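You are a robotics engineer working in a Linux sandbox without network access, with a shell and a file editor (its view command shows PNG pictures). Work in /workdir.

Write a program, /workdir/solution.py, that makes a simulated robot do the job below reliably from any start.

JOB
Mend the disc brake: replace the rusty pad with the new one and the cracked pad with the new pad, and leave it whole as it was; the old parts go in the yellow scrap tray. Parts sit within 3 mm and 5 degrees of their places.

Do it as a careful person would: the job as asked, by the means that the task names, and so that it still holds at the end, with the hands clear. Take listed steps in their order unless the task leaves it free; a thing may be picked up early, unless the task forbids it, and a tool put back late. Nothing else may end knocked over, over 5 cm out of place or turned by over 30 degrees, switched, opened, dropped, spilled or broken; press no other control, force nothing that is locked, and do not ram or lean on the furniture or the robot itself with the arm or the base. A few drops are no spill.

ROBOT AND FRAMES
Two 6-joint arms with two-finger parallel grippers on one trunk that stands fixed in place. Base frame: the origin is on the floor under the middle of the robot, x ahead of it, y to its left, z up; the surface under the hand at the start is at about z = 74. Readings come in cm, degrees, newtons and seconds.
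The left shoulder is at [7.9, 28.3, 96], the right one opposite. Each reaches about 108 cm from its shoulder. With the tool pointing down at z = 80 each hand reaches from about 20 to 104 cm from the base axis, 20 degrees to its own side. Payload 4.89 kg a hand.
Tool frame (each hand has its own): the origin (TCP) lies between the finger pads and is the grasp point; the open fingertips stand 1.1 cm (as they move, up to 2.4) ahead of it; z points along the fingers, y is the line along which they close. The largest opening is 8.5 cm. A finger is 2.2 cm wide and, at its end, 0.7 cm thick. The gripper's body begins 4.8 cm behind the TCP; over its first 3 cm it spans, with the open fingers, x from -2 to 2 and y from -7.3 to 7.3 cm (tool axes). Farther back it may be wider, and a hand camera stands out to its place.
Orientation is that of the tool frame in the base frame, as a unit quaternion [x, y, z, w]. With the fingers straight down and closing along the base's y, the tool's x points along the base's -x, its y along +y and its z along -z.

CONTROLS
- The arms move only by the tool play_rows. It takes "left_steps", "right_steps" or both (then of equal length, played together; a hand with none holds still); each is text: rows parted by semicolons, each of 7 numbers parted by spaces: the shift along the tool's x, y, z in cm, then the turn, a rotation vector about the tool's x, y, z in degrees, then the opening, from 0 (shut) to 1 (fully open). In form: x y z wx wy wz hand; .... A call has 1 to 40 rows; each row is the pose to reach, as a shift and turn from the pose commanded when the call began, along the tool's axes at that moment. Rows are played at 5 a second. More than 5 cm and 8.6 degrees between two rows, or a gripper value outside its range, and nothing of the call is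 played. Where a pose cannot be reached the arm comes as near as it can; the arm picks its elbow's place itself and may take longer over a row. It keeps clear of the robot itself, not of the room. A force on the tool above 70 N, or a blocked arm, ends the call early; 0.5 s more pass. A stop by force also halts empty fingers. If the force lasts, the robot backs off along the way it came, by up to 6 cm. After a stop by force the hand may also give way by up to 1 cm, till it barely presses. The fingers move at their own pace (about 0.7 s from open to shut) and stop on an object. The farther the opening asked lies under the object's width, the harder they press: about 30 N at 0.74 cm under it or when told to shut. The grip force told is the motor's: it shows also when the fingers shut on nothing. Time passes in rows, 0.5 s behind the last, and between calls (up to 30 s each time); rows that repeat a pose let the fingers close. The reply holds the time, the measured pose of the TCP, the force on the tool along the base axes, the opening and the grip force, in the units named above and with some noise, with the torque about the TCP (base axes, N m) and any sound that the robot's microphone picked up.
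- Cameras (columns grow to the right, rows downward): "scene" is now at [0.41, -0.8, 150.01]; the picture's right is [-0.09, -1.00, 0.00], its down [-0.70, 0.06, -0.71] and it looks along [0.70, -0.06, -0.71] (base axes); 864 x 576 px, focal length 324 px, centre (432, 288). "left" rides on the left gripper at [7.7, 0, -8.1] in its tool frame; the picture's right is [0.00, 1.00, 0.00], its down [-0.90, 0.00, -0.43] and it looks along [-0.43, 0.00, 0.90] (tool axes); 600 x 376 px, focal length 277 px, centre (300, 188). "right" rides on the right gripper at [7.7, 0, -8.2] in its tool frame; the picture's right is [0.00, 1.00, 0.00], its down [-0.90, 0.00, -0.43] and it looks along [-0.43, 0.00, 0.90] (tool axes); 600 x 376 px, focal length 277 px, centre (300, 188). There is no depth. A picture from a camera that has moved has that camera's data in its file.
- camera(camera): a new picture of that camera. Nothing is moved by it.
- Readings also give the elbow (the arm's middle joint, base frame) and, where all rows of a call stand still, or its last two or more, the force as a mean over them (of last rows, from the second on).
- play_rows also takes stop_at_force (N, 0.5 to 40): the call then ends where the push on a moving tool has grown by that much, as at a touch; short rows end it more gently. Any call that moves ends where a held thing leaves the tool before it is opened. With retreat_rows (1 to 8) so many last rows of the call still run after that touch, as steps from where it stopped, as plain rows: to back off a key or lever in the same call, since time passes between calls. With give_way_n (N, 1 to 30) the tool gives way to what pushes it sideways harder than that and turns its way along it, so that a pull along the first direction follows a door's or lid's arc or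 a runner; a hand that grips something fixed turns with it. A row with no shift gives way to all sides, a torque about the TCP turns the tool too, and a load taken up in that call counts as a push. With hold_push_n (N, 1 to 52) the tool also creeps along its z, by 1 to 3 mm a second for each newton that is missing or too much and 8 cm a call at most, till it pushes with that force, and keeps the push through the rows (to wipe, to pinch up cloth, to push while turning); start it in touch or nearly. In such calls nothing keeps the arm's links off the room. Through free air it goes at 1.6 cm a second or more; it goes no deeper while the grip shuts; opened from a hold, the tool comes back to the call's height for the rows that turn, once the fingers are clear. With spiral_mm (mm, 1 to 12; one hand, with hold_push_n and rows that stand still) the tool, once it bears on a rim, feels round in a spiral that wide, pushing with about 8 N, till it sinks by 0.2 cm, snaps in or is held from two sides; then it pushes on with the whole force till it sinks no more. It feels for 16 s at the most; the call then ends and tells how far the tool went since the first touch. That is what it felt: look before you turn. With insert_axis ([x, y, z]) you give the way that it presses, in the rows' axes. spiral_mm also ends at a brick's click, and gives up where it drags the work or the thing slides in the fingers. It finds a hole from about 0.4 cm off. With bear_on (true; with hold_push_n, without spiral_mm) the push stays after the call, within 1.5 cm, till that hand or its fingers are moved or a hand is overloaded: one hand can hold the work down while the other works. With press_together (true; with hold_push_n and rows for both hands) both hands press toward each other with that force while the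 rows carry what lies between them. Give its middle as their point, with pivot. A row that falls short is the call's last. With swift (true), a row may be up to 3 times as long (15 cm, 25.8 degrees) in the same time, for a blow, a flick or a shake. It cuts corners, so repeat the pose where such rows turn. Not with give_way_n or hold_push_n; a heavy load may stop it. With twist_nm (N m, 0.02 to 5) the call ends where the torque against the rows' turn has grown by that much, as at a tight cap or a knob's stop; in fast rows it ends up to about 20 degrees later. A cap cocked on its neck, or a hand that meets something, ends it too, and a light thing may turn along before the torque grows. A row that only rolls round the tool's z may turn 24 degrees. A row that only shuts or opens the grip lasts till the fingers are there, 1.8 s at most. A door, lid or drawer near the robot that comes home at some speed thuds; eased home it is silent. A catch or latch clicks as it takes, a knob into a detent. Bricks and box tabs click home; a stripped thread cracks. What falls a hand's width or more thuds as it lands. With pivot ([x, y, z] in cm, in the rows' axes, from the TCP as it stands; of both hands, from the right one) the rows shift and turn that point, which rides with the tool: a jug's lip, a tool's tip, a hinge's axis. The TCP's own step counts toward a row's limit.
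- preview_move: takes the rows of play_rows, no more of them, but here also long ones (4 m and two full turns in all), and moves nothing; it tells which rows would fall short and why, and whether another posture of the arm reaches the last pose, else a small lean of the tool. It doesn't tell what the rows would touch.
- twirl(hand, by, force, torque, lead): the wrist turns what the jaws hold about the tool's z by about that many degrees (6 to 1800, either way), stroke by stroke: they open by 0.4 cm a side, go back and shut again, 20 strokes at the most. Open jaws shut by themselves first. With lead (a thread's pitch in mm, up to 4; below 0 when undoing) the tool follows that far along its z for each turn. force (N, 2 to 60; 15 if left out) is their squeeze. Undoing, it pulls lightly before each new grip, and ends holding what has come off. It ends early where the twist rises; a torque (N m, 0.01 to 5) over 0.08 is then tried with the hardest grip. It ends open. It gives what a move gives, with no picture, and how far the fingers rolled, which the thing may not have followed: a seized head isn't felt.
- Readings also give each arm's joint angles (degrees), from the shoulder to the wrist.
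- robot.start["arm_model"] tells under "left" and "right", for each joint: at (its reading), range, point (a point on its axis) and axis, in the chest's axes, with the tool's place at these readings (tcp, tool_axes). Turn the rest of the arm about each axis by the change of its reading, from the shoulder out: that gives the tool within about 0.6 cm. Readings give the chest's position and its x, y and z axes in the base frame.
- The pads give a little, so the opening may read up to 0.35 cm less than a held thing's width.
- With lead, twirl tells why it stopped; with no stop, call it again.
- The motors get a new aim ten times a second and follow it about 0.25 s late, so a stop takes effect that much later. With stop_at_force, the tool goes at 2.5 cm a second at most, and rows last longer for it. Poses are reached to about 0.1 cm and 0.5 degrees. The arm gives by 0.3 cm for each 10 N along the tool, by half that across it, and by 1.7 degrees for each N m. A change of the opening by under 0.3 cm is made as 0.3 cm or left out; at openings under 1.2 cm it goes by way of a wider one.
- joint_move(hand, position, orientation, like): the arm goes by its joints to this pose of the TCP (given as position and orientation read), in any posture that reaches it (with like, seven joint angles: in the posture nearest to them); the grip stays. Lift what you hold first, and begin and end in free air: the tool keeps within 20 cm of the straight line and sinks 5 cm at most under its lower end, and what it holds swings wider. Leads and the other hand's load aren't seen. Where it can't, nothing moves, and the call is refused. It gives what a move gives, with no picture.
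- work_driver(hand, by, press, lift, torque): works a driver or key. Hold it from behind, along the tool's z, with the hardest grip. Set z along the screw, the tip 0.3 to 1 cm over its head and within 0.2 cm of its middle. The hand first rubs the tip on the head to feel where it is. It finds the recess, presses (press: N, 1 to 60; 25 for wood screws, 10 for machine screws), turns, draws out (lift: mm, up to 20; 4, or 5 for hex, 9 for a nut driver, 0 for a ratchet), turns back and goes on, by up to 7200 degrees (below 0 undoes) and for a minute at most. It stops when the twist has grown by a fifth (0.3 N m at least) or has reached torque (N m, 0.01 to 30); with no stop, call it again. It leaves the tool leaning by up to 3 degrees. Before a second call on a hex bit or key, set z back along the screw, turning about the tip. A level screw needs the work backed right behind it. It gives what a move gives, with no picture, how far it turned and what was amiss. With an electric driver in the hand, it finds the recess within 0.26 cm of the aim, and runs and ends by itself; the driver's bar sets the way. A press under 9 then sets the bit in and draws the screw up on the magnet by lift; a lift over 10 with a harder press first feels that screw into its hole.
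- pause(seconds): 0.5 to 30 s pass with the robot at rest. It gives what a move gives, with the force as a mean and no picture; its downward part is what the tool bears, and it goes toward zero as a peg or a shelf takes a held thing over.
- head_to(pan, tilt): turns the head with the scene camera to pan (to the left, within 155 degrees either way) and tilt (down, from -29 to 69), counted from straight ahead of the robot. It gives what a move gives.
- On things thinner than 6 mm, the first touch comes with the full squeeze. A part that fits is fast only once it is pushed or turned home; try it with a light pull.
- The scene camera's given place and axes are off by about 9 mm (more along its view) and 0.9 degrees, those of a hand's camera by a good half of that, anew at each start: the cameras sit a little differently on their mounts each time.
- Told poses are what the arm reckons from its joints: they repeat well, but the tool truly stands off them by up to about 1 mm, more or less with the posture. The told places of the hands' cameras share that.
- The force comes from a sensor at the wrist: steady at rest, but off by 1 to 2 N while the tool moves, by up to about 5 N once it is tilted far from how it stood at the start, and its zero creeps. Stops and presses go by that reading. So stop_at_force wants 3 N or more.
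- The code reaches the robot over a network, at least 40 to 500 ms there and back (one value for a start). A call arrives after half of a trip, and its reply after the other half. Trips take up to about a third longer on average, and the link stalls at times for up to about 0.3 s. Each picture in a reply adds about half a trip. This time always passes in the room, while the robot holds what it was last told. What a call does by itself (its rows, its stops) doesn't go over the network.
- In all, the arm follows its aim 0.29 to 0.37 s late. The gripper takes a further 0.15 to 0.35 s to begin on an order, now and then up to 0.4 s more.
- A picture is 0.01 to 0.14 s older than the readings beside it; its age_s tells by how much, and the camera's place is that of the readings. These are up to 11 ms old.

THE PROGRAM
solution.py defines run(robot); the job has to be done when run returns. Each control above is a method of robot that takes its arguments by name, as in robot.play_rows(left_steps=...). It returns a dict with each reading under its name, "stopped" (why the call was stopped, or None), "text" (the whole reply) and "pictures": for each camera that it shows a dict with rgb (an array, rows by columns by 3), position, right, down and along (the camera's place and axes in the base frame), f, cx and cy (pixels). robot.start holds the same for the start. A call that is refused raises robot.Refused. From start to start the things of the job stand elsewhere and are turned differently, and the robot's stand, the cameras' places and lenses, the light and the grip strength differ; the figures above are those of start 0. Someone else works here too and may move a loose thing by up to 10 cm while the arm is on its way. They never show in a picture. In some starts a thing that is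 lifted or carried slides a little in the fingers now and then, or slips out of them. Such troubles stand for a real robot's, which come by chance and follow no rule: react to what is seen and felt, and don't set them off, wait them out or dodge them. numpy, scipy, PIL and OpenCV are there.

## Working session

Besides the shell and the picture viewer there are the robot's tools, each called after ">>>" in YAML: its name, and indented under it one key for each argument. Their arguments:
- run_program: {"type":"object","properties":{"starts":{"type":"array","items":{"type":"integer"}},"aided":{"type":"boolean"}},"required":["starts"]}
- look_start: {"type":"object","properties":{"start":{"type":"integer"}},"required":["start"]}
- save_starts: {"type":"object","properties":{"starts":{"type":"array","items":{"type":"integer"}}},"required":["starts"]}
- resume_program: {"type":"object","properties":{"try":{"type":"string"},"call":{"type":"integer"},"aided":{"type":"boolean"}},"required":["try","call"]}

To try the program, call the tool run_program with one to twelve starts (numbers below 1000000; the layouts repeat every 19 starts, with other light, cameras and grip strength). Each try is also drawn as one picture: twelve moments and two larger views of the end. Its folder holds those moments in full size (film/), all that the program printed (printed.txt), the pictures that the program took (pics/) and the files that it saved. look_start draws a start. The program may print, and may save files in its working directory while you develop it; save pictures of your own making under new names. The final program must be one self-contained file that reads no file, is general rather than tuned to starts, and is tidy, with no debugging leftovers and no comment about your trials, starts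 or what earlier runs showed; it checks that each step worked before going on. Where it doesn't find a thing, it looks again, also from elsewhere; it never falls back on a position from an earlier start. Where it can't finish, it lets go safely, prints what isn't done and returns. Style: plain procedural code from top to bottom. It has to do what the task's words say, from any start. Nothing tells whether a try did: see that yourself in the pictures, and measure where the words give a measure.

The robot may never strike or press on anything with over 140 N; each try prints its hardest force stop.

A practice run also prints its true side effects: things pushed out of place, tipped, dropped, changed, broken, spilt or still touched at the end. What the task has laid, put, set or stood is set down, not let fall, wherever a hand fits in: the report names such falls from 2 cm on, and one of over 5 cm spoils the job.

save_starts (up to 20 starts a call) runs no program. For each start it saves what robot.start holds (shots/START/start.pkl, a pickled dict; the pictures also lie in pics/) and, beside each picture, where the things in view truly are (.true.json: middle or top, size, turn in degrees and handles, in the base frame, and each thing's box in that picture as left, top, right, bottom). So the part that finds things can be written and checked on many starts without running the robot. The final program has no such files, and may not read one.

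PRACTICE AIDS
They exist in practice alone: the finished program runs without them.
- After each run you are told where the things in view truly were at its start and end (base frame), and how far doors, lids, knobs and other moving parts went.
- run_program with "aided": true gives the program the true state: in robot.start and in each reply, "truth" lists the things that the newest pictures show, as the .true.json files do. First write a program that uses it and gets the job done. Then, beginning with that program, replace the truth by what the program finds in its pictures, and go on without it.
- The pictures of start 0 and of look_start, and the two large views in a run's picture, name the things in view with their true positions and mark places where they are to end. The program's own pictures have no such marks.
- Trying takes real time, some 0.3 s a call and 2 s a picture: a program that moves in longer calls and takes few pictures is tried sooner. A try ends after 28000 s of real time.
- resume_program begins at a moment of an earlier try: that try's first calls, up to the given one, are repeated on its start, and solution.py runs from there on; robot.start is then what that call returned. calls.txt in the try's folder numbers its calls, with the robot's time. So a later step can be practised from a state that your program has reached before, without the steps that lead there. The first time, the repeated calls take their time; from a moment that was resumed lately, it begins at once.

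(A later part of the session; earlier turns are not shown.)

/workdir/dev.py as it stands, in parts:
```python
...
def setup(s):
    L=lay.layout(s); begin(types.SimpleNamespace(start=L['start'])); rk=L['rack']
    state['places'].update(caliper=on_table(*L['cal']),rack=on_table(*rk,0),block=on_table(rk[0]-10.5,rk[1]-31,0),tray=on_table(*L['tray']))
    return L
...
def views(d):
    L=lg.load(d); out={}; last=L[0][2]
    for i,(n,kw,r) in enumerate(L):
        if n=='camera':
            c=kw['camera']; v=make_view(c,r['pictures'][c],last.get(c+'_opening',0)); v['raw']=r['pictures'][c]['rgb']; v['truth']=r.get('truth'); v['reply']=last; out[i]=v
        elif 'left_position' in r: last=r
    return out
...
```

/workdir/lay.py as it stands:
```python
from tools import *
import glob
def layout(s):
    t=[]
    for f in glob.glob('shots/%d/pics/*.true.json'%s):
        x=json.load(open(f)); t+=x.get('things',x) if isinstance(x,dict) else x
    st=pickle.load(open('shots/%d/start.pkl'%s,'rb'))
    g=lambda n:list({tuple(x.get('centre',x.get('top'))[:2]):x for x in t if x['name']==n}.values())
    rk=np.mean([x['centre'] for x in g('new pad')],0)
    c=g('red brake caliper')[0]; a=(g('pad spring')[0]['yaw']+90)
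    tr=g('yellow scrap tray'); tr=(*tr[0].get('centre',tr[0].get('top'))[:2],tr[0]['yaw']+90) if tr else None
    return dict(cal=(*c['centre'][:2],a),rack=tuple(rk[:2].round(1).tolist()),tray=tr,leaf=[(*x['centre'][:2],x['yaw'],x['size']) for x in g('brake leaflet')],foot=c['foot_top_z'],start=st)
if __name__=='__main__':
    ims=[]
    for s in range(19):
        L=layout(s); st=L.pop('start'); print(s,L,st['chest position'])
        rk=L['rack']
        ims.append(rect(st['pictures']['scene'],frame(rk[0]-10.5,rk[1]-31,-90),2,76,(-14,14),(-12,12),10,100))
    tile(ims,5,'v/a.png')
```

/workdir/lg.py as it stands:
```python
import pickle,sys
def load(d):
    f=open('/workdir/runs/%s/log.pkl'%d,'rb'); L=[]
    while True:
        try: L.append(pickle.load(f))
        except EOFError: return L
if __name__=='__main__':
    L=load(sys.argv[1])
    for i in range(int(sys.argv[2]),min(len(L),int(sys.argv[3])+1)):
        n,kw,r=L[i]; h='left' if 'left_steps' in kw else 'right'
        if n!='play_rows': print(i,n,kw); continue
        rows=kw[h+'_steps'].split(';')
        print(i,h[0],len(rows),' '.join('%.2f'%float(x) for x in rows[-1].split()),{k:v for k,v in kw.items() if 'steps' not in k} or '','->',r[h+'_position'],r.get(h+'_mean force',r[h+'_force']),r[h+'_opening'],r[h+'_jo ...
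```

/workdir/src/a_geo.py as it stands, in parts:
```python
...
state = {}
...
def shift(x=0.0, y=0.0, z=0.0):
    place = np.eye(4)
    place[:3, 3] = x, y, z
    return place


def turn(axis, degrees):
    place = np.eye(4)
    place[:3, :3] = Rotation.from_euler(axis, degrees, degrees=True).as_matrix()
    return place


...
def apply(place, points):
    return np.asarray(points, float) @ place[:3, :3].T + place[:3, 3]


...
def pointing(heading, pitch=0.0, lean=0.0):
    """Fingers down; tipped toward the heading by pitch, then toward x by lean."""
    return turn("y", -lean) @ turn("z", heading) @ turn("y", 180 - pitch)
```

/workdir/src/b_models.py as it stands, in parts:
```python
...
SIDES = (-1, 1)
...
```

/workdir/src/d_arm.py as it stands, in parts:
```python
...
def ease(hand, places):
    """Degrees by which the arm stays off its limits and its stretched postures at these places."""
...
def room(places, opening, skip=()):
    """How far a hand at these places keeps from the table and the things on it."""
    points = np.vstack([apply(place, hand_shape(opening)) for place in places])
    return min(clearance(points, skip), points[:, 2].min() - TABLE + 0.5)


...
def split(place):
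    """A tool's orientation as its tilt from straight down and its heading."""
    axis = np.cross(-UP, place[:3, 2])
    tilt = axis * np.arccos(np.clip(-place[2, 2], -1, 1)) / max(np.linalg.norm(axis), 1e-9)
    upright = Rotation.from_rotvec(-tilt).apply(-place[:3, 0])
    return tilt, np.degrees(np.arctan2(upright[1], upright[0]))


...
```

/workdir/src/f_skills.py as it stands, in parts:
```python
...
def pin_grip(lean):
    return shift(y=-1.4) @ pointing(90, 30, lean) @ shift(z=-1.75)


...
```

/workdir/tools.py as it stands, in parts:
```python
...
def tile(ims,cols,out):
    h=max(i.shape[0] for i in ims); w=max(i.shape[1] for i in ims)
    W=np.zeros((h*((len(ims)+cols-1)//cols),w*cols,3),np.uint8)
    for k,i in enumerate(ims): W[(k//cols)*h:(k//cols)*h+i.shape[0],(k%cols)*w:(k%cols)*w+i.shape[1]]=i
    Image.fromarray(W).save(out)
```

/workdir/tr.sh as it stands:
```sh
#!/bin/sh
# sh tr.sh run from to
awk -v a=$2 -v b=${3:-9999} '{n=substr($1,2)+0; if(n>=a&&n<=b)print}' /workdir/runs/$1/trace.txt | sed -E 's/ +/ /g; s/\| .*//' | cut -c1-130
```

View /workdir/start0/pics/000_scene.png

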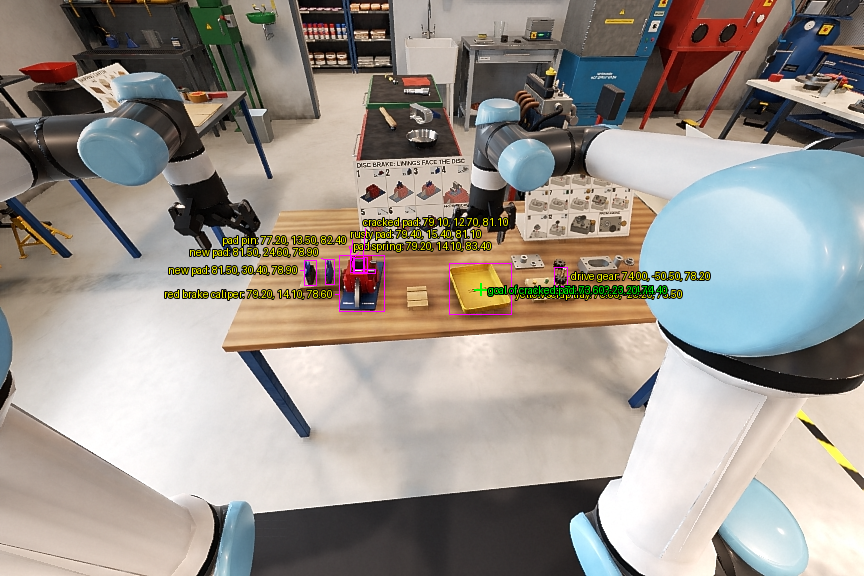

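```bash
cd /workdir && python lg.py 022_start1 120 130 | cut -c1-330; echo; tail -4 runs/022_start2/trace.txt; python lg.py 022_start2 120 140 | cut -c1-330; tail -5 runs/022_start1/calls.txt | cut -c1-200
```

```text
120 l 5 -0.23 0.47 4.02 -0.09 0.07 0.07 0.33  -> [84.1, 12.08, 88.86] [0.59, -0.3, 0.11] 2.8   
121 l 14 -0.05 -0.01 3.01 -0.09 0.07 0.07 0.33 {'stop_at_force': 6} -> [84.11, 12.01, 85.89] [0.54, -0.03, 0.45] 2.8   
122 l 6 0.00 0.00 0.00 0.00 0.00 0.00 0.00  -> [84.11, 12.01, 85.89] [0.56, -0.02, 0.49] 1.4   
123 l 3 0.00 0.00 -0.00 -0.00 0.00 0.00 0.00  -> [84.11, 12.01, 85.89] [0.5, 0.0, 0.5] 1.4   
124 l 16 -0.01 -0.01 -4.50 -0.00 0.00 0.00 0.00 {'stop_at_force': 14} -> [84.11, 12.02, 90.34] [0.59, 0.01, -0.42] 1.4   
125 l 1 -0.00 -0.00 -0.74 -0.00 0.00 0.00 0.00  -> [84.09, 11.99, 91.08] [0.4, 0.3, -0.5] 1.4   
126 l 9 19.84 -9.04 -0.01 -0.16 0.16 20.68 0.00  -> [71.03, 25.0, 91.13] [0.4, 0.1, -0.2] 0.0  stopped in row 7 (left hand): the held thing left the tool; the commanded pose is now the measured one ['heard: thud']

#121     move l [-0.02  0.02 12.28] o1.40 F[ 0.4 -0.1 -1.2] T [-0.01  0.03 -0.02] 
#124 TROUBLE in remove_spring Dropped a part slipped out of the fingers
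#124 ENDED BY a part slipped out of the fingers
#124 end t=343 real 449
120 l 3 -0.00 0.00 -0.00 0.00 0.00 0.00 0.00  -> [83.88, 12.73, 85.87] [0.24, -0.28, -0.15] 1.4   
121 l 16 0.01 -0.00 -4.50 0.00 0.00 0.00 0.00 {'stop_at_force': 14} -> [83.88, 12.78, 90.35] [0.31, -0.19, -1.17] 1.4   
122 l 1 0.00 -0.00 -0.73 0.00 0.00 -0.00 0.00  -> [83.9, 12.79, 91.06] [0.2, 0.3, -1.2] 1.4   
123 l 7 9.77 -15.04 0.03 -0.00 -0.16 -21.28 0.00  -> [73.47, 27.38, 91.15] [0.9, -0.7, -0.9] 1.4   
124 l 7 0.01 0.04 10.08 -0.24 0.08 0.17 0.00  -> [73.53, 27.37, 81.07] [0.63, 0.29, -0.76] 0.0  stopped in row 7 (left hand): the held thing left the tool; the commanded pose is now the measured one 
122 294.4 s play_rows
123 295.7 s play_rows
124 299.7 s play_rows
125 300.7 s play_rows
126 302.9 s play_rows
```

```bash
cd /workdir && python - <<'E'
import lg
L=lg.load('022_start1')
print(L[-1][2]['text'])
print(L[-1][1])
L=lg.load('022_start2')
print(L[-1][2]['text'])
print(L[-1][1])
print(L[0][2].keys())
t=L[0][2]['truth']
for x in (t['things'] if isinstance(t,dict) else t): print(x)
E
```

```text
clock: 302.9
left_position: [71.03, 25.0, 91.13]
left_orientation: [0.689, 0.725, 0.002, -0.001]
left_force: [0.4, 0.1, -0.2]
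left_torque: [-0.02, 0.05, -0.01]
left_opening: 0.0
left_finger_force: 34.8
left_joint angles: [3.3, 29.5, 0.0, 87.4, 116.9, 90.3, -83.9]
left_elbow: [26.8, 40.1, 133.01]
right_position: [50.0, -45.97, 106.86]
right_orientation: [-0.001, 1.0, 0.003, 0.001]
right_force: [1.2, 0.5, -0.1]
right_torque: [-0.07, 0.16, 0.0]
right_opening: 2.36
right_finger_force: 0.0
right_joint angles: [-23.0, -8.8, 0.0, 109.0, 100.1, 89.7, -23.1]
right_elbow: [0.31, -38.8, 138.01]
left joints allow a turn about the tool's z of: [90.0, -260.0]
chest position: [-0.01, 0.01, 96.01]
chest axes: [[1.0, 0.0001, 0.0], [-0.0001, 1.0, 0.0], [0.0, 0.0, 1.0]]
head pan, tilt: [5.2, 41.9]
heard: thud
stopped in row 7 (left hand): the held thing left the tool; the commanded pose is now the measured one
{'left_steps': '0.6804 -0.3101 -0.0002 -0.0064 0.0045 0.7090 0.0000;2.5040 -1.1413 -0.0007 -0.0234 0.0170 2.6092 0.0000;5.1441 -2.3447 -0.0014 -0.0473 0.0361 5.3603 0.0000;8.2741 -3.7714 -0.0023 -0.0744 0.0602 8.6219 0.0000;11.5674 -5.2724 -0.0032 -0.1015 0.0873 12.0536 0.0000;14.6974 -6.6991 -0.0040 -0.1259 0.1147 15.3152 0.0000;17.3375 -7.9025 -0.0047 -0.1454 0.1390 18.0662 0.0000;19.1611 -8.7337 -0.0052 -0.1582 0.1564 19.9664 0.0000;19.8415 -9.0438 -0.0054 -0.1629 0.1631 20.6754 0.0000'}
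clock: 342.8
left_position: [73.53, 27.37, 81.07]
left_orientation: [0.708, 0.706, -0.001, 0.0]
left_force: [0.5, 0.6, -0.5]
left_mean force: [0.63, 0.29, -0.76]
left_torque: [-0.09, 0.06, 0.01]
left_opening: 0.0
left_finger_force: 25.4
left_joint angles: [1.0, 38.8, 0.0, 88.6, 127.4, 89.9, -89.1]
left_elbow: [32.61, 40.79, 129.11]
right_position: [50.11, -46.08, 106.74]
right_orientation: [-0.002, 1.0, 0.002, -0.002]
right_force: [-0.4, -0.3, -0.2]
right_mean force: [-0.3, -0.38, -0.12]
right_torque: [0.05, 0.0, 0.01]
right_opening: 2.38
right_finger_force: 0.0
right_joint angles: [-23.0, -8.4, 0.0, 108.8, 100.1, 89.9, -23.1]
right_elbow: [0.5, -38.9, 137.99]
left joints allow a turn about the tool's z of: [80.0, -260.0]
chest position: [-0.0, -0.01, 95.97]
chest axes: [[1.0, 0.0, 0.0], [0.0, 1.0, 0.0], [0.0, 0.0, 1.0]]
head pan, tilt: [-2.0, 42.2]
stopped in row 7 (left hand): the held thing left the tool; the commanded pose is now the measured one
{'left_steps': '0.0019 0.0069 1.5750 -0.0380 0.0127 0.0260 0.0000;0.0061 0.0222 5.0399 -0.1215 0.0406 0.0831 0.0000;0.0104 0.0375 8.5049 -0.2051 0.0686 0.1402 0.0000;0.0123 0.0444 10.0799 -0.2430 0.0814 0.1662 0.0000;0.0123 0.0444 10.0799 -0.2430 0.0814 0.1662 0.0000;0.0123 0.0444 10.0799 -0.2430 0.0814 0.1662 0.0000;0.0123 0.0444 10.0799 -0.2430 0.0814 0.1662 0.0000'}
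dict_keys(['stopped', 'text', 'clock', 'left_position', 'left_orientation', 'left_force', 'left_torque', 'left_opening', 'left_finger_force', 'left_joint angles', 'left_elbow', 'right_position', 'right_orientation', 'right_force', 'right_torque', 'right_opening', 'right_finger_force', 'right_joint angles', 'right_elbow', 'chest position', 'chest axes', 'head pan, tilt', 'truth', 'pictures', 'arm_model'])
{'name': 'red brake caliper', 'centre': [83.8, 13.0, 78.6], 'size': [9.3, 22.4, 11.2], 'yaw': 69.0, 'tilt': 90, 'foot_top_z': [74.0, 83.3]}
{'name': 'new pad', 'centre': [86.5, 30.4, 78.9], 'size': [1.4, 6.2, 8.7], 'yaw': 90.0, 'tilt': 0, 'foot_top_z': [74.6, 83.3]}
{'name': 'new pad', 'centre': [86.5, 24.6, 78.9], 'size': [1.4, 6.2, 8.7], 'yaw': -90.0, 'tilt': 0, 'foot_top_z': [74.6, 83.3]}
{'name': 'pad spring', 'centre': [83.8, 13.0, 83.4], 'size': [3.0, 5.6, 3.2], 'yaw': -111.0, 'tilt': 0, 'foot_top_z': [81.8, 85.0]}
{'name': 'pad pin', 'centre': [81.7, 13.0, 82.4], 'size': [1.2, 1.2, 8.7], 'yaw': -111.0, 'tilt': 90, 'foot_top_z': [81.8, 83.0]}
{'name': 'pad pin', 'centre': [85.4, 11.5, 82.4], 'size': [1.2, 1.2, 8.7], 'yaw': -111.0, 'tilt': 90, 'foot_top_z': [81.8, 83.0]}
{'name': 'rusty pad', 'centre': [84.3, 14.3, 81.1], 'size': [1.4, 6.2, 8.7], 'yaw': 69.0, 'tilt': 0, 'foot_top_z': [76.8, 85.5]}
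{'name': 'cracked pad', 'centre': [83.3, 11.7, 81.1], 'size': [1.4, 6.2, 8.7], 'yaw': -111.0, 'tilt': 0, 'foot_top_z': [76.8, 85.5]}
{'name': 'yellow scrap tray', 'top': [89.5, -20.6, 74.4], 'size': [13.2, 17.2], 'yaw': -59.0}
{'name': 'yellow scrap tray', 'centre': [89.5, -20.6, 75.5], 'size': [15.0, 19.0, 3.0], 'yaw': -59.0, 'tilt': 0, 'foot_top_z': [74.0, 77.0]}
{'name': 'dowel pin', 'centre': [74.0, -42.0, 75.9], 'size': [0.8, 0.8, 2.4], 'yaw': -90.0, 'tilt': 0, 'foot_top_z': [74.7, 77.1]}
{'name': 'relief plunger', 'centre': [79.0, -42.0, 75.6], 'size': [1.2, 1.2, 1.8], 'yaw': -90.0, 'tilt': 0, 'foot_top_z': [74.7, 76.5]}
{'name': 'dowel pin', 'centre': [74.0, -46.0, 75.9], 'size': [0.8, 0.8, 2.4], 'yaw': -90.0, 'tilt': 0, 'foot_top_z': [74.7, 77.1]}
{'name': 'relief spring', 'centre': [79.0, -46.0, 75.8], 'size': [1.2, 1.2, 2.2], 'yaw': -90.0, 'tilt': 0, 'foot_top_z': [74.7, 76.9]}
```

```bash
cd /workdir && python - <<'E'
import lg,re
for d in ['020_start0','022_start3','022_start5','022_start6','022_start8','022_start9','022_start11','022_start7']:
    L=lg.load(d)
    tr=[l.strip() for l in open('runs/%s/trace.txt'%d) if '==' in l]
    def step(i):
        s=''
        for l in tr:
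            if int(l.split()[0][1:])<i: s=l
        return ' '.join(s.split()[2:4])
    print(d,[(i,step(i),l[7:]) for i,(n,kw,r) in enumerate(L) for l in r.get('text','').split('\n') if l.startswith('heard')])
E
grep -n "press_pin" runs/022_start6/trace.txt runs/022_start8/trace.txt runs/022_start3/trace.txt
```

```text
020_start0 [(68, 'steady t=100', 'pop'), (102, 'steady t=203', 'pop'), (326, 'push_pin 1', 'snap'), (373, 'push_pin -1', 'snap')]
022_start3 [(63, 'steady t=94', 'pop'), (94, 'steady t=184', 'pop'), (274, 'steady t=638', 'snap'), (317, 'steady t=724', 'snap')]
022_start5 [(65, 'steady t=113', 'pop'), (97, 'steady t=218', 'pop'), (278, 'steady t=710', 'snap'), (323, 'steady t=851', 'snap')]
022_start6 [(63, 'steady t=108', 'pop'), (95, 'steady t=202', 'pop')]
022_start8 [(64, 'steady t=102', 'pop'), (96, 'steady t=196', 'pop'), (284, 'press_pin 1', 'snap')]
022_start9 [(64, 'steady t=102', 'pop'), (95, 'steady t=198', 'pop')]
022_start11 [(62, 'steady t=116', 'pop'), (94, 'steady t=213', 'pop')]
022_start7 [(64, 'steady t=97', 'pop'), (94, 'steady t=186', 'pop')]
runs/022_start6/trace.txt:243:#268 == press_pin 1 t=726
runs/022_start6/trace.txt:258:#286 TROUBLE in press_pin Trouble the pin doesn't go home
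runs/022_start8/trace.txt:246:#267 == press_pin 1 t=684
runs/022_start8/trace.txt:261:#285 TROUBLE in press_pin Trouble the pin doesn't go home
runs/022_start3/trace.txt:251:#274 == press_pin 1 t=686
runs/022_start3/trace.txt:290:#317 == press_pin -1 t=773
```

```bash
cd /workdir && sh tr.sh 022_start6 250 286; echo; sh tr.sh 022_start8 262 285; echo;  sh tr.sh 022_start3 268 284; python lg.py 022_start8 282 285 | cut -c1-200
```

```text
#251 move r [ -0.25 -19.42 3.39] o1.20 F[ 1.7 -2.3 -1.8] T [0.4 0.21 0.2 ] 
#251 == push_pin 1 t=691
#251 == steady t=691
#254 inhand pad pin [0.06 0.19 0.04] -19.0 90
#254 refine [ 84.54 11.58 -19.34] 0.74
#254 refine [ 84.54 11.58 -19.34] 0.74
#254 sight right caliper True 
#257 follow r [ 2.08 -10.48 8.46] o1.20 F[ 1.4 -2.6 -1.3]
#258 follow r [ 2.12 -10.1 8.45] o1.15 F[ 0.9 -3.5 -2. ]
#259 follow r [ 2.09 -9.67 8.49] o1.15 F[ 1.5 -2.7 -1.4]
#260 follow r [ 2.09 -9.32 8.4 ] o1.15 F[ 1.6 -2.5 -1.2]
#261 follow r [ 2.1 -8.92 8.42] o1.15 F[ 1.5 -2.7 -1.6]
#262 follow r [ 2.13 -8.48 8.42] o1.15 F[ 1.7 -2.7 -1.4]
#263 follow r [ 2.11 -8.06 8.43] o1.15 F[ 1.7 -2.6 -1.4]
#264 follow r [ 2.11 -7.75 8.46] o1.15 F[ 1.3 -4.5 -1.6]
#265 follow r [ 2.13 -7.56 8.46] o1.15 F[ 0.1 -11. -1. ]
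#266 follow r [ 2.11 -7.15 8.48] o1.15 F[ 1.2 -8.7 -2. ]
#267 follow r [ 2.12 -6.89 8.43] o1.15 F[ 0.4 -14.8 -0.9]
#268 follow r [ 2.16 -6.77 8.44] o1.20 F[ 0.7 -21.5 -1.2]
#268 == press_pin 1 t=726
#272 move r [ 1.56 -10.53 9.75] o0.00 F[ 1.9 -3.2 -0.8] T [0.37 0.19 0.24] STOP
#273 move r [ 1.61 -10.52 9.74] o0.00 F[ 1.4 -10.5 -1. ] T [0.24 0.16 0.18] 
#274 move r [ 1.64 -10.49 9.73] o0.00 F[ 0.9 -18. -0.8] T [0.16 0.14 0.14] 
#275 move r [ 1.7 -10.35 9.76] o0.00 F[ 1.5 -23.3 -0.4] T [0.01 0.18 0.09] 
#276 move r [ 1.78 -10. 9.82] o0.00 F[ 2.1 -24.4 -1.1] T [0.02 0.11 0.06] 
#277 move r [ 1.98 -9.64 9.79] o0.00 F[ 7.5 -23.6 -1. ] T [ 0.02 0.03 -0.04] 
#278 move r [ 1.95 -9.29 9.77] o0.00 F[ 8. -24.6 -1. ] T [ 0.01 0.03 -0.06] 
#279 move r [ 1.93 -8.89 9.78] o0.00 F[ 7. -23.5 -1.2] T [ 0.09 0.03 -0.01] 
#280 move r [ 1.94 -8.49 9.78] o0.00 F[ 7.3 -23.8 -1.2] T [0.09 0.06 0.01] 
#281 move r [ 1.93 -8.11 9.86] o0.00 F[ 6.5 -23.4 -1.1] T [0.04 0.08 0.01] 
#282 move r [ 1.91 -7.81 9.88] o0.00 F[ 6. -22.4 -1.2] T [0.09 0.06 0.02] 
#283 move r [ 1.89 -7.43 9.84] o0.00 F[ 6.1 -22.5 -1.1] T [0.07 0.06 0.01] 
#284 move r [ 1.9 -7.08 9.87] o0.00 F[ 6.2 -22.3 -1.1] T [0.1 0.08 0.02] 
#285 move r [ 1.85 -6.71 9.81] o0.00 F[ 6.1 -22.3 -0.8] T [0.1 0.1 0.03] 
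#286 TROUBLE in press_pin Trouble the pin doesn't go home
#286 ENDED BY the pin doesn't go home
#286 end t=768 real 894

#262 follow r [ 2.03 -7.73 8.38] o1.16 F[-0.2 0.4 0.6]
#263 follow r [ 2.01 -7.5 8.36] o1.16 F[ 0.3 -3. 1.3]
#264 follow r [ 2.02 -7.13 8.35] o1.16 F[-0.5 -5.5 1.4]
#265 follow r [ 2.04 -6.75 8.39] o1.16 F[-0.9 -7.6 0.7]
#266 follow r [ 2. -6.62 8.43] o1.16 F[ -1.2 -15.3 1.6]
#267 follow r [ 2.14 -6.34 8.39] o1.16 F[ 0.9 -17.4 1.4]
#267 == press_pin 1 t=684
#271 move r [ 1.4 -10.41 9.69] o0.00 F[-0.7 0.2 1. ] T [-0.15 -0.05 -0.06] STOP
#272 move r [ 1.42 -10.36 9.73] o0.00 F[-0.5 -9. 1. ] T [-0.26 -0.05 -0.1 ] 
#273 move r [ 1.43 -10.31 9.75] o0.00 F[ -0.6 -18.3 0.6] T [-0.36 -0.04 -0.15] 
#274 move r [ 1.56 -9.98 9.74] o0.00 F[ 0.7 -19.5 0.9] T [-0.37 -0.04 -0.17] 
#275 move r [ 1.58 -9.9 9.74] o0.00 F[ 2. -24.5 0.9] T [-0.46 0. -0.18] 
#276 move r [ 1.67 -9.37 9.76] o0.00 F[ 4. -19.8 1.4] T [-0.42 -0.1 -0.24] 
#277 move r [ 1.62 -8.99 9.78] o0.00 F[ 3.8 -19.8 0.8] T [-0.39 -0.1 -0.22] 
#278 move r [ 1.62 -8.64 9.75] o0.00 F[ 3.7 -19.9 1.1] T [-0.43 -0.12 -0.27] 
#279 move r [ 1.61 -8.29 9.76] o0.00 F[ 3.6 -19.5 1. ] T [-0.37 -0.11 -0.22] 
#280 move r [ 1.6 -7.93 9.76] o0.00 F[ 2.3 -18. 1.2] T [-0.4 -0.08 -0.21] 
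#281 move r [ 1.62 -7.55 9.72] o0.00 F[ 1.7 -16.8 1. ] T [-0.38 -0.11 -0.19] 
#282 move r [ 1.59 -7.23 9.75] o0.00 F[ 1.2 -17.3 0.9] T [-0.38 -0.13 -0.22] 
#283 move r [ 1.57 -6.79 9.82] o0.00 F[ 1.2 -17.1 1. ] T [-0.37 -0.12 -0.22] 
#284 move r [ 1.56 -6.56 9.79] o0.00 F[ 0.3 -20.1 1.4] T [-0.38 -0.05 -0.18] 
#285 TROUBLE in press_pin Trouble the pin doesn't go home
#285 ENDED BY the pin doesn't go home
#285 end t=723 real 898

#268 follow r [ 2.11 -5.68 8.4 ] o1.16 F[ -0.8 -10.5 -0.5]
#269 follow r [ 2.09 -5.28 8.43] o1.16 F[ -0.4 -10.7 -0.7]
#270 follow r [ 2.11 -4.94 8.43] o1.16 F[ -0.1 -10.3 -1.2]
#271 follow r [ 2.1 -4.44 8.44] o1.16 F[ -0. -10.6 -0.1]
#272 follow r [ 2.1 -4.13 8.43] o1.16 F[ 0. -10.7 -1.4]
#273 follow r [ 2.1 -3.73 8.44] o1.16 F[ 0.7 -10.4 0.6]
#274 follow r [ 2.11 -3.48 8.43] o1.16 F[ 0. -10.9 0.8]
#274 == press_pin 1 t=686
#278 move r [ 1.68 -7.4 9.87] o0.00 F[-0.4 -0.4 -1. ] T [ 0.08 -0.09 0.08] 
#279 move r [ 1.67 -7.33 9.86] o0.00 F[-0.6 -7.2 -0.6] T [-0.06 -0.03 0.07] 
#280 move r [ 1.68 -7.3 9.88] o0.00 F[ 0.1 -15.2 -0.8] T [-0.19 -0.01 0.04] 
#281 move r [ 1.7 -7.24 9.9 ] o0.00 F[ -1.4 -21.9 -0.7] T [-0.3 -0.02 0.01] 
#282 == take_pin -1 t=704
#282 == steady t=704
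282 r 6 -0.30 0.00 0.17 0.00 -0.00 0.00 0.00  -> [80.57, -16.37, 83.75] [-9.6, -14.46, 0.93] 0.0   
283 r 6 -0.30 0.00 0.17 0.00 -0.00 0.00 0.00  -> [80.83, -16.01, 83.82] [-9.5, -14.31, 0.99] 0.0   
284 r 6 -0.30 0.00 0.17 -0.00 -0.00 -0.00 0.00  -> [80.96, -15.82, 83.79] [-12.07, -16.1, 1.45] 0.0   ['heard: snap']
285 r 7 3.48 -0.01 -1.98 -0.00 -0.00 -0.00 0.00  -> [78.78, -18.35, 83.8] [0.2, 0.5, 0.9] 0.0   
```

```bash
cd /workdir && python - <<'E'
import lg,re,numpy as np
for d,a,b in [('022_start6',238,287),('022_start8',258,286)]:
    L=lg.load(d)
    for i in range(a,min(b,len(L)),2):
        n,kw,r=L[i]
        if n=='play_rows': print(i,'l' if 'left_steps' in kw else 'r',r['left_position'],r['left_force'],r['left_torque'],'| R',r['right_force'],{k:v for k,v in kw.items() if 'steps' not in k} or '')
        elif r.get('truth'):
            t=r['truth']; t=t['things'] if isinstance(t,dict) else t
            print(i,[(x['centre'],x['yaw']) for x in t if 'caliper' in x['name']])
    print()
E
```

```text
238 l [80.64, 13.31, 93.64] [-0.8, 0.9, -0.9] [-0.21, -0.1, 0.08] | R [0.1, -0.3, -0.2] 
240 l [80.67, 13.22, 88.8] [-0.3, 0.9, -0.7] [-0.19, -0.05, 0.04] | R [0.2, 0.1, -0.2] 
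242 l [80.61, 13.32, 85.71] [-10.5, 1.4, 42.1] [-0.11, 0.14, 0.09] | R [-0.1, 0.2, -0.1] {'hold_push_n': 42, 'bear_on': True, 'insert_axis': [np.float64(0.3303660895493522), np.float64(-0.25881904510252063), np.float64(0.9076733711903684)]}
244 r [80.62, 13.32, 85.71] [-9.9, 1.1, 41.9] [-0.1, 0.14, 0.07] | R [0.2, -3.1, -0.8] 
246 [([84.5, 11.5, 78.6], -89.0)]
248 r [80.64, 13.32, 85.71] [-9.3, 1.4, 42.0] [-0.12, 0.12, 0.05] | R [0.6, -3.1, -0.7] {'stop_at_force': 6}
250 r [80.65, 13.32, 85.71] [-9.2, 1.4, 41.8] [-0.13, 0.1, 0.05] | R [0.9, -3.2, -0.4] 
252 r [80.66, 13.32, 85.71] [-8.6, 1.3, 41.9] [-0.11, 0.11, 0.05] | R [1.1, -2.9, -1.6] 
254 [([84.6, 11.5, 78.6], -87.0)]
256 r [80.67, 13.32, 85.71] [-8.4, 1.1, 41.8] [-0.14, 0.1, 0.04] | R [0.4, -2.8, -1.1] 
258 r [80.68, 13.32, 85.71] [-8.2, 1.3, 41.6] [-0.13, 0.1, 0.05] | R [-0.4, -4.0, -2.1] 
260 r [80.69, 13.32, 85.71] [-8.0, 1.3, 41.5] [-0.15, 0.08, 0.05] | R [0.6, -2.8, -1.2] 
262 r [80.69, 13.32, 85.71] [-7.8, 1.3, 41.7] [-0.13, 0.08, 0.04] | R [0.7, -3.5, -1.6] 
264 r [80.72, 13.31, 85.72] [-7.3, 0.9, 41.6] [-0.1, 0.1, 0.04] | R [-0.2, -5.1, -1.6] 
266 r [80.73, 13.31, 85.72] [-6.9, 1.3, 41.1] [-0.11, 0.11, 0.03] | R [-1.6, -8.5, -2.1] 
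268 r [80.74, 13.32, 85.72] [-6.4, 2.1, 40.8] [-0.13, 0.06, 0.06] | R [-6.3, -20.5, -1.1] 
270 r [80.76, 13.33, 85.72] [-6.3, 1.4, 41.2] [-0.09, 0.08, 0.02] | R [0.8, -2.3, -1.0] 
272 r [80.76, 13.33, 85.72] [-6.2, 1.2, 41.3] [-0.14, 0.05, 0.04] | R [0.7, -3.6, -0.8] {'stop_at_force': 4}
274 r [80.77, 13.33, 85.72] [-5.7, 1.9, 40.8] [-0.09, 0.03, 0.05] | R [-5.2, -17.3, -0.9] 
276 r [80.94, 13.54, 85.69] [-1.5, 6.5, 39.5] [-0.09, -0.13, 0.13] | R [-6.2, -23.6, -1.3] 
278 r [81.03, 13.66, 85.69] [-1.0, 9.5, 41.8] [0.1, -0.25, 0.17] | R [-0.4, -25.4, -1.2] 
280 r [81.03, 13.67, 85.69] [-0.6, 9.7, 41.4] [0.08, -0.23, 0.11] | R [-0.9, -24.9, -1.2] 
282 r [81.03, 13.68, 85.69] [-0.6, 9.9, 41.7] [0.1, -0.22, 0.11] | R [-1.6, -23.0, -1.3] 
284 r [81.04, 13.68, 85.69] [-0.6, 9.8, 41.5] [0.09, -0.24, 0.1] | R [-1.5, -23.2, -1.3] 
286 r [81.04, 13.68, 85.69] [-0.5, 9.3, 41.4] [0.07, -0.25, 0.09] | R [0.9, -2.3, -0.9] 

258 r [80.67, -6.65, 85.67] [-8.3, 1.1, 41.2] [0.18, 0.06, 0.01] | R [0.1, 0.7, 0.6] 
260 r [80.68, -6.65, 85.67] [-7.8, 1.2, 41.3] [0.15, 0.07, 0.01] | R [0.0, 0.9, 0.2] 
262 r [80.69, -6.65, 85.67] [-7.9, 1.5, 41.3] [0.14, 0.04, 0.03] | R [0.4, 0.6, 0.3] 
264 r [80.69, -6.65, 85.67] [-7.4, 1.1, 40.8] [0.16, 0.04, 0.02] | R [-3.7, -3.8, 1.4] 
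266 r [80.7, -6.65, 85.67] [-6.7, 1.6, 40.8] [0.16, 0.01, 0.04] | R [-10.6, -11.5, 1.6] 
268 r [80.81, -6.56, 85.7] [-2.8, 2.2, 40.4] [0.18, 0.02, -0.01] | R [0.0, 0.2, 0.6] 
270 r [80.81, -6.56, 85.7] [-3.0, 1.9, 40.2] [0.16, -0.03, 0.0] | R [-0.1, 0.9, 0.5] 
272 r [80.82, -6.57, 85.7] [-2.1, 2.0, 40.0] [0.18, 0.0, -0.03] | R [-5.9, -7.3, 1.1] 
274 r [81.0, -6.49, 85.7] [0.3, 4.7, 40.7] [0.14, -0.18, 0.07] | R [-11.6, -15.9, 0.6] 
276 r [81.08, -6.38, 85.68] [2.7, 6.3, 40.4] [0.18, -0.17, 0.12] | R [-8.9, -17.8, 1.4] 
278 r [81.08, -6.38, 85.68] [3.1, 6.4, 40.6] [0.2, -0.17, 0.0] | R [-9.2, -17.9, 1.0] 
280 r [81.08, -6.37, 85.68] [3.3, 6.5, 40.7] [0.19, -0.17, -0.01] | R [-9.1, -15.9, 1.0] 
282 r [81.09, -6.37, 85.68] [3.2, 6.6, 40.3] [0.17, -0.2, 0.0] | R [-9.7, -14.1, 1.1] 
284 r [81.09, -6.36, 85.68] [3.4, 6.7, 40.5] [0.19, -0.2, 0.0] | R [-12.0, -16.2, 1.4] 
```

```bash
cd /workdir; grep -n "==" runs/022_start7/trace.txt | tail -4; sed -E 's/ +/ /g' runs/022_start7/trace.txt | tail -32 | cut -c1-250; ls runs/022_start7/pics | tail -8; ls runs/022_start7/film
```

```text
112:#99 == lay_pin 1 t=234
119:#112 == remove_spring t=268
128:#127 == scrap_pad 1 t=304
147:#149 == fit_pad 1 t=363
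#134 sight right caliper True | red brake caliper [85.7, 15.6, 78.6] 26.0 90
#136 move r [ 0. 0.3 12.03] o3.25 F[-0.1 -0.8 1.6] T [-0.18 -0.09 -0.03] 
#137 grasp r [-0.02 1.8 2.74] o1.73 F[ 0.3 -0.5 1.9] grip 30
#139 move r [ 0.04 1.85 10.26] o1.73 F[ 0.2 -0.6 -0.8] T [-0.15 -0.04 0.02] 
#142 inhand cracked pad [ 0.02 -1.6 0.11] -72.0 30
#142 refine [ 84.52 -10.09 18.74] 0.51
#142 refine [ 84.52 -10.09 18.75] 0.50
#142 sight right tray True | yellow scrap tray None -71.0 None; yellow scrap tray [84.6, -10.0, 75.5] -71.0 0
#144 move r [ 0.15 -30.34 -0.21] o1.73 F[ 1.5 0.1 -0.3] T [-0.03 0.18 0.05] 
#144 lower -0.74
#145 move r [ 0.19 -30.28 0.54] o1.73 F[ 1. 0. -1.5] T [0.09 0.18 0. ] 
#146 move r [ 0.14 -30.27 0.65] o1.73 F[ 1.6 -0.6 -2. ] T [ 0.24 0.27 -0.03] 
#147 move r [ 0.1 -30.22 0.61] o1.77 F[ 1. -0.1 -2.1] T [ 0.16 0.2 -0.04] 
#149 == fit_pad 1 t=363
#154 refine [81.61 32.61 0.11] 0.54
#154 refine [81.61 32.61 0.11] 0.54
#154 sight left rack True | new pad [81.5, 35.4, 78.9] 90.0 0; new pad [81.5, 29.6, 78.9] -90.0 0; cracked pad [81.2, -11.9, 75.1] 124.0 90
#156 move l [-6.28 21.37 9.93] o3.19 F[-0.8 -0.4 0.8] T [ 0.1 -0.16 0.07] 
#157 grasp l [-6.25 20.95 0.62] o1.81 F[-1.2 -0.4 0.8] grip 30
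#159 move l [-6.21 20.95 3.55] o1.81 F[-0.6 -0.3 -2.1] T [ 0.02 -0.09 0.01] 
#162 inhand new pad [-0.02 -0.14 0.03] 84.0 1
#162 refine [85.78 15.54 -6.79] 0.83
#162 refine [85.78 15.54 -6.78] 0.81
#162 sight left caliper True | red brake caliper [85.7, 15.6, 78.6] -98.0 90
#164 move l [0.01 1.55 9.12] o1.81 F[-1.4 0.3 2.8] T [-0.08 -0.22 0.05] 
#166 move l [-0.13 1.48 9.07] o1.81 F[-1.2 -0.6 3. ] T [-0.12 0.07 0.07] 
#168 move l [-0.16 1.58 9.07] o1.81 F[-0.4 0. 0.5] T [-0.07 -0.14 0.07] 
#168 enter [-0.14 -0.3 6.45]
#169 move l [-0.18 1.58 9.06] o1.81 F[-0.5 0. 0.8] T [-0.06 -0.05 0.05] STOP
#169 TROUBLE in fit_pad Trouble the new pad doesn't go down to its seat
#169 ENDED BY the new pad doesn't go down to its seat
#169 end t=412 real 487
163_right.json
163_right.png
172_right.json
172_right.png
186_left.json
186_left.png
195_left.json
195_left.png
00_0s.png
01_13s.png
02_55s.png
03_80s.png
04_106s.png
05_134s.png
06_170s.png
07_204s.png
08_241s.png
09_293s.png
10_371s.png
11_412s.png
```

```bash
cd /workdir && python - <<'E'
from dev import *
V=views('022_start7')
print([i for i in V if 125<i<150])
tile([V[134]['raw'],V[142]['raw']],2,'v/a.png')
L=lg.load('022_start7')
for i in (135,136,137,138,139): print(i,L[i][2]['right_position'],L[i][2]['right_orientation'],L[i][2]['right_force'],L[i][2]['right_torque'],L[i][2]['right_opening'])
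E
```

```text
[132, 134, 142]
135 [85.57, 14.74, 89.02] [-0.617, 0.687, 0.254, 0.288] [1.4, -1.0, 2.6] [-0.26, 0.12, 0.15] 3.25
136 [85.57, 14.74, 86.03] [-0.616, 0.689, 0.255, 0.284] [-0.4, -0.6, 1.7] [-0.19, -0.07, -0.03] 3.25
137 [85.56, 14.77, 85.93] [-0.616, 0.689, 0.255, 0.284] [0.5, -0.6, 2.2] [-0.24, 0.0, 0.08] 1.73
138 [85.56, 14.77, 85.93] [-0.616, 0.689, 0.255, 0.284] [0.1, -0.8, 2.1] [-0.21, 0.0, 0.06] 1.73
139 [85.63, 14.81, 93.45] [-0.616, 0.689, 0.255, 0.284] [0.3, -0.5, -0.8] [-0.15, -0.02, 0.02] 1.73
```

View /workdir/v/a.png

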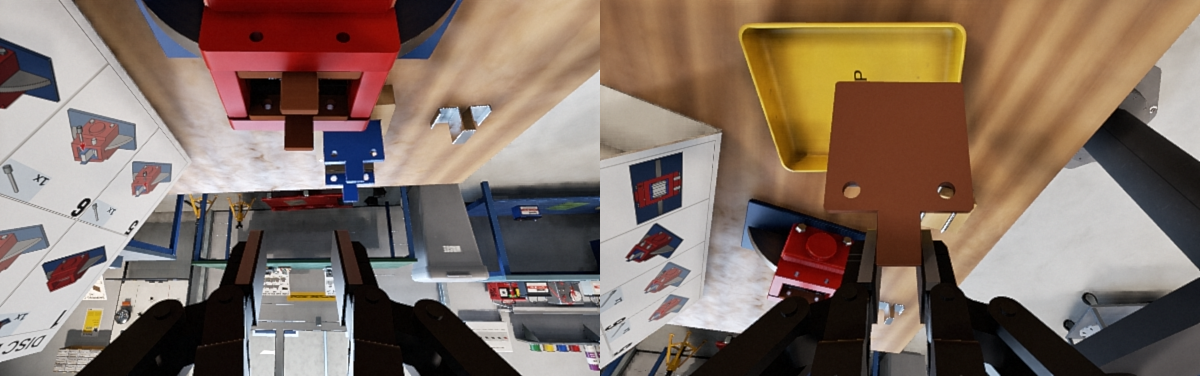

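```bash
cd /workdir && sed -E 's/ +/ /g' runs/022_start7/trace.txt | sed -n 119,136p | cut -c1-170; python - <<'E'
from dev import *
import re
# error of every caliper sighting against the truth, by camera obliquity
for d in sorted(glob.glob('runs/022_*'))+['runs/020_start0']:
    d=d[5:]; out=[]
    lines=open('runs/%s/trace.txt'%d).read().split('\n'); L=lg.load(d)
    for k,l in enumerate(lines):
        m=re.match(r'#(\d+) +sight (\w+) caliper True \| red brake caliper \[(.*?)\]',l)
        if m and int(m[1])>45:
            f=[(float(x.split()[-1]),np.array(x.split('[')[1].split(']')[0].split(),float)) for x in lines[k-2:k]]
            sh,p=max(f,key=lambda e:e[0]); t=np.array(m[3].split(','),float)
            al=L[int(m[1])][2]['pictures'][m[2]]['along']
            e=apply(turn('z',-p[2]),[*(p[:2]-t[:2]),0])
            out.append('%s%d:%.1f,%.1f(%.1f)'%(m[2][0],np.degrees(np.arccos(-al[2])),e[0],e[1],sh))
    print(d[4:],' '.join(out))
E
```

```text
#112 == remove_spring t=268
#115 refine [85.81 15.63 -6.7 ] 0.84
#115 refine [85.81 15.63 -6.7 ] 0.84
#115 sight left caliper True | red brake caliper [85.7, 15.6, 78.6] -60.0 90
#117 move l [-0. 0.01 11.83] o2.79 F[0.2 0.4 0.6] T [-0.03 -0.01 0.02] 
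#118 grasp l [ 0. -0.01 7.75] o1.41 F[0.2 0.3 0.5] grip 30
#120 move l [-0.01 -0.01 12.23] o1.41 F[-0. 0.8 -0.2] T [-0.11 -0.03 0. ] 
#125 move l [-19.03 14.7 -0.01] o1.41 F[0.3 0.5 1.7] T [-0.08 0.04 0.03] STOP
#125 lower -0.01
#127 == scrap_pad 1 t=304
#132 refine [85.64 15.49 -6.87] 0.59
#132 refine [85.54 14.44 -6.49] 0.69
#132 sight right caliper True | red brake caliper [85.7, 15.6, 78.6] 26.0 90
#134 refine [85.53 14.44 -6.41] 0.61
#134 refine [85.34 13.26 6.03] 0.11
#134 sight right caliper True | red brake caliper [85.7, 15.6, 78.6] 26.0 90
#136 move r [ 0. 0.3 12.03] o3.25 F[-0.1 -0.8 1.6] T [-0.18 -0.09 -0.03] 
#137 grasp r [-0.02 1.8 2.74] o1.73 F[ 0.3 -0.5 1.9] grip 30
start1 r57:-0.2,0.1(0.8) r57:-0.1,0.0(0.8) l25:0.1,-0.1(0.8)
start11 r57:-0.2,0.3(0.8) r57:-0.2,0.2(0.8) l25:-0.2,-0.0(0.8) l50:-0.2,-0.1(1.0) l40:-0.2,-0.1(0.9)
start2 r57:-0.0,0.2(0.8) r57:-0.1,0.2(0.7) l25:0.0,-0.1(0.9)
start3 r57:0.1,0.1(0.7) r57:-0.0,0.2(0.7) l25:-0.0,-0.0(0.8) r50:0.0,-0.0(0.8) l40:-0.0,-0.1(0.9) r50:-0.0,0.1(0.9) l40:0.0,-0.0(0.8) l25:-0.0,-0.0(0.9) l47:0.0,-0.1(0.8) r57:0.1,0.1(0.7) r58:0.0,0.2(0.7)
start4 r57:0.0,0.1(0.7) l47:0.1,0.0(0.8) r57:0.1,0.2(0.7)
start5 r57:0.0,0.2(0.8) r57:-0.0,0.2(0.8) l33:0.1,0.0(0.8) l50:0.1,-0.0(0.9) l40:0.1,-0.0(0.9) l40:0.1,0.0(0.8) l40:0.1,0.1(0.5) l33:0.1,0.0(0.8) l47:0.1,0.0(0.9) r57:0.0,0.2(0.8) r57:0.0,0.2(0.8)
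start6 r57:-0.0,0.1(0.8) r57:-0.1,0.1(0.8) l25:0.1,-0.1(0.8) r60:-0.0,-0.2(0.9) l40:0.1,-0.2(0.8) r50:0.0,-0.0(0.9) l40:0.1,-0.1(0.8) l25:0.1,-0.1(0.9) l46:0.1,-0.2(0.9) r57:-0.1,0.1(0.7)
start7 r57:-0.1,0.2(0.7) r57:-0.0,0.2(0.8) l25:0.1,0.0(0.8) r70:-0.0,-1.2(0.7) r70:-0.0,-1.2(0.6) l40:0.1,-0.1(0.8)
start8 r57:0.1,0.0(0.7) r58:-0.0,0.1(0.7) r25:0.1,-0.0(0.9) r50:0.1,-0.1(0.8) r60:0.1,-0.2(0.8) r50:0.1,-0.0(0.8) r50:0.1,-0.1(0.9) r25:0.1,-0.0(0.8) l47:0.0,0.0(0.9) r58:-0.1,0.1(0.7)
start9 r57:0.0,0.2(0.8) r58:0.1,0.3(0.8) l25:0.1,0.1(0.9) r60:0.0,0.1(0.7) l40:0.1,0.1(0.7)
start0 r57:0.0,0.1(0.7) r57:0.0,0.1(0.7) l25:0.1,-0.0(0.8) r50:0.1,-0.1(0.9) l40:0.1,-0.1(0.7) r50:0.0,0.0(0.9) l40:0.1,-0.0(0.8) l25:0.0,-0.0(0.8) l47:0.1,-0.1(0.7) r57:0.1,0.1(0.7) r58:0.0,0.2(0.7)
```

```bash
cd /workdir; grep -E "lay_pin|lower|TROUBLE|tray|block" runs/022_start4/trace.txt | sed -E 's/ +/ /g' | cut -c1-160; sh tr.sh 022_start4 100 | tail -5; python - <<'E'
from dev import *
for s in range(19):
    setup(s); o=str(s)
    for side in SIDES:
        seats = [turn("z", yaw) @ shift(side * np.cos(np.radians(yaw)) * 2.0, -3.4, 1.9) for yaw in (0, 180)]
        for seat in seats:
            o+=' |'
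            for lean in (20,):
                pose=state["places"]["block"] @ seat @ pin_grip(lean*seat[0,0])
                o+=' g%.1f e%d'%(room([pose],2.4,['block']),ease('right',[pose,shift(z=9)@pose]))
    o+='   far:'
    for lean in (15,25,35):
        pose=state['places']['caliper']@shift(3.75, 0.8, 9.25) @ pointing(-90, 20, lean) @ shift(-1.1, 0, -2.4)
        o+=' %d'%ease('left',[pose,shift(z=8)@pose])
    print(o)
E
for d in runs/022_* runs/020_start0; do grep -E "^#[0-9]+ +(enter|== fit_pad|== refit)" $d/trace.txt | sed -E 's/ +/ /g' | tr '\n' ' '; echo; done
```

```text
#3 scan block [74.99 -8.9 0. ]
#3 scan tray [ 74.02 -20.82 0. ]
#35 == locate right tray t=80
#37 sight right tray True | yellow scrap tray None -90.0 None; yellow scrap tray [70.6, -19.9, 75.5] -90.0 0
#37 == locate right block t=87
#39 sight right block True | 
#69 == lay_pin -1 t=167
#77 sight right block True | 
#79 lower -0.01
#111 == lay_pin 1 t=279
#115 sight right block True | 
#119 lower 1.81
#119 TROUBLE in lay_pin Trouble the pin misses its groove
#119 move r [-11.06 -14.19 3.7 ] o1.21 F[0.5 0.1 3.7] T [-0.03 0.08 -0.01] STOP
#119 lower 1.81
#119 TROUBLE in lay_pin Trouble the pin misses its groove
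#119 ENDED BY the pin misses its groove
#119 end t=291 real 389
0 | g0.7 e62 | g0.6 e54 | g0.7 e62 | g-0.4 e54   far: 69 69 68
1 | g0.7 e62 | g0.7 e54 | g0.4 e62 | g0.7 e54   far: 70 77 83
2 | g0.7 e62 | g0.7 e54 | g0.7 e62 | g-0.3 e46   far: 56 63 60
3 | g0.6 e57 | g0.7 e54 | g0.7 e57 | g-1.0 e54   far: 64 72 79
4 | g-0.2 e60 | g0.7 e54 | g-0.2 e60 | g-0.3 e54   far: 61 70 77
5 | g-0.0 e59 | g0.7 e54 | g-0.1 e59 | g0.5 e54   far: 58 65 70
6 | g0.7 e62 | g0.7 e54 | g0.7 e62 | g-0.4 e46   far: 54 64 62
7 | g0.7 e64 | g0.7 e54 | g0.5 e64 | g0.7 e46   far: 59 68 67
8 | g0.7 e57 | g0.7 e54 | g0.7 e57 | g0.7 e54   far: -1 34 49
9 | g0.6 e64 | g0.7 e44 | g0.7 e64 | g-0.0 e31   far: 36 52 51
10 | g0.7 e62 | g0.7 e54 | g0.7 e62 | g-0.2 e54   far: 70 70 70
11 | g0.7 e60 | g0.7 e54 | g0.7 e60 | g0.7 e54   far: 59 68 74
12 | g0.7 e57 | g0.7 e54 | g0.7 e57 | g0.7 e54   far: 49 60 69
13 | g0.7 e64 | g-0.4 e54 | g0.6 e64 | g-1.0 e46   far: 71 73 74
14 | g0.6 e60 | g-0.6 e54 | g0.7 e60 | g-1.1 e43   far: 63 72 72
15 | g0.7 e62 | g0.7 e54 | g0.6 e62 | g0.7 e46   far: 54 65 73
16 | g0.6 e64 | g-0.3 e44 | g0.5 e64 | g-0.7 e32   far: 68 66 65
17 | g0.7 e60 | g0.7 e54 | g0.7 e60 | g0.7 e54   far: 51 62 70
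18 | g0.7 e60 | g0.7 e54 | g0.7 e60 | g0.7 e54   far: 65 74 79

#147 == fit_pad 1 t=409 #175 enter [-0.07 -0.3 6.45] 

#147 == fit_pad 1 t=361 #162 enter [ 0. -0.3 6.45] #189 == fit_pad -1 t=482 #205 enter [-0.07 -0.3 6.45] #213 == refit_spring left t=547 #227 enter [0. 0. 3.7] 

#150 == fit_pad 1 t=431 #164 enter [ 0. -0.3 6.45] #190 == fit_pad -1 t=552 #204 enter [ 0. -0.3 6.45] #212 == refit_spring left t=619 #226 enter [0. 0. 3.7] 
#148 == fit_pad 1 t=394 #163 enter [ 0. -0.3 6.45] #190 == fit_pad -1 t=522 #204 enter [ 0. -0.3 6.45] #212 == refit_spring left t=586 #229 enter [ 0. -0.1 3.7] 
#149 == fit_pad 1 t=363 #168 enter [-0.14 -0.3 6.45] 
#148 == fit_pad 1 t=376 #166 enter [ 0. -0.3 6.45] #191 == fit_pad -1 t=492 #206 enter [ 0. -0.3 6.45] #214 == refit_spring right t=554 #228 enter [0. 0. 3.7] 
#147 == fit_pad 1 t=388 #164 enter [-0.07 -0.3 6.45] 
#162 == fit_pad 1 t=398 #191 enter [-0.07 -0.3 6.45] #221 == fit_pad -1 t=552 #253 enter [ 0.14 -0.3 6.45] #261 == refit_spring left t=651 #276 enter [0. 0. 3.7] 
```

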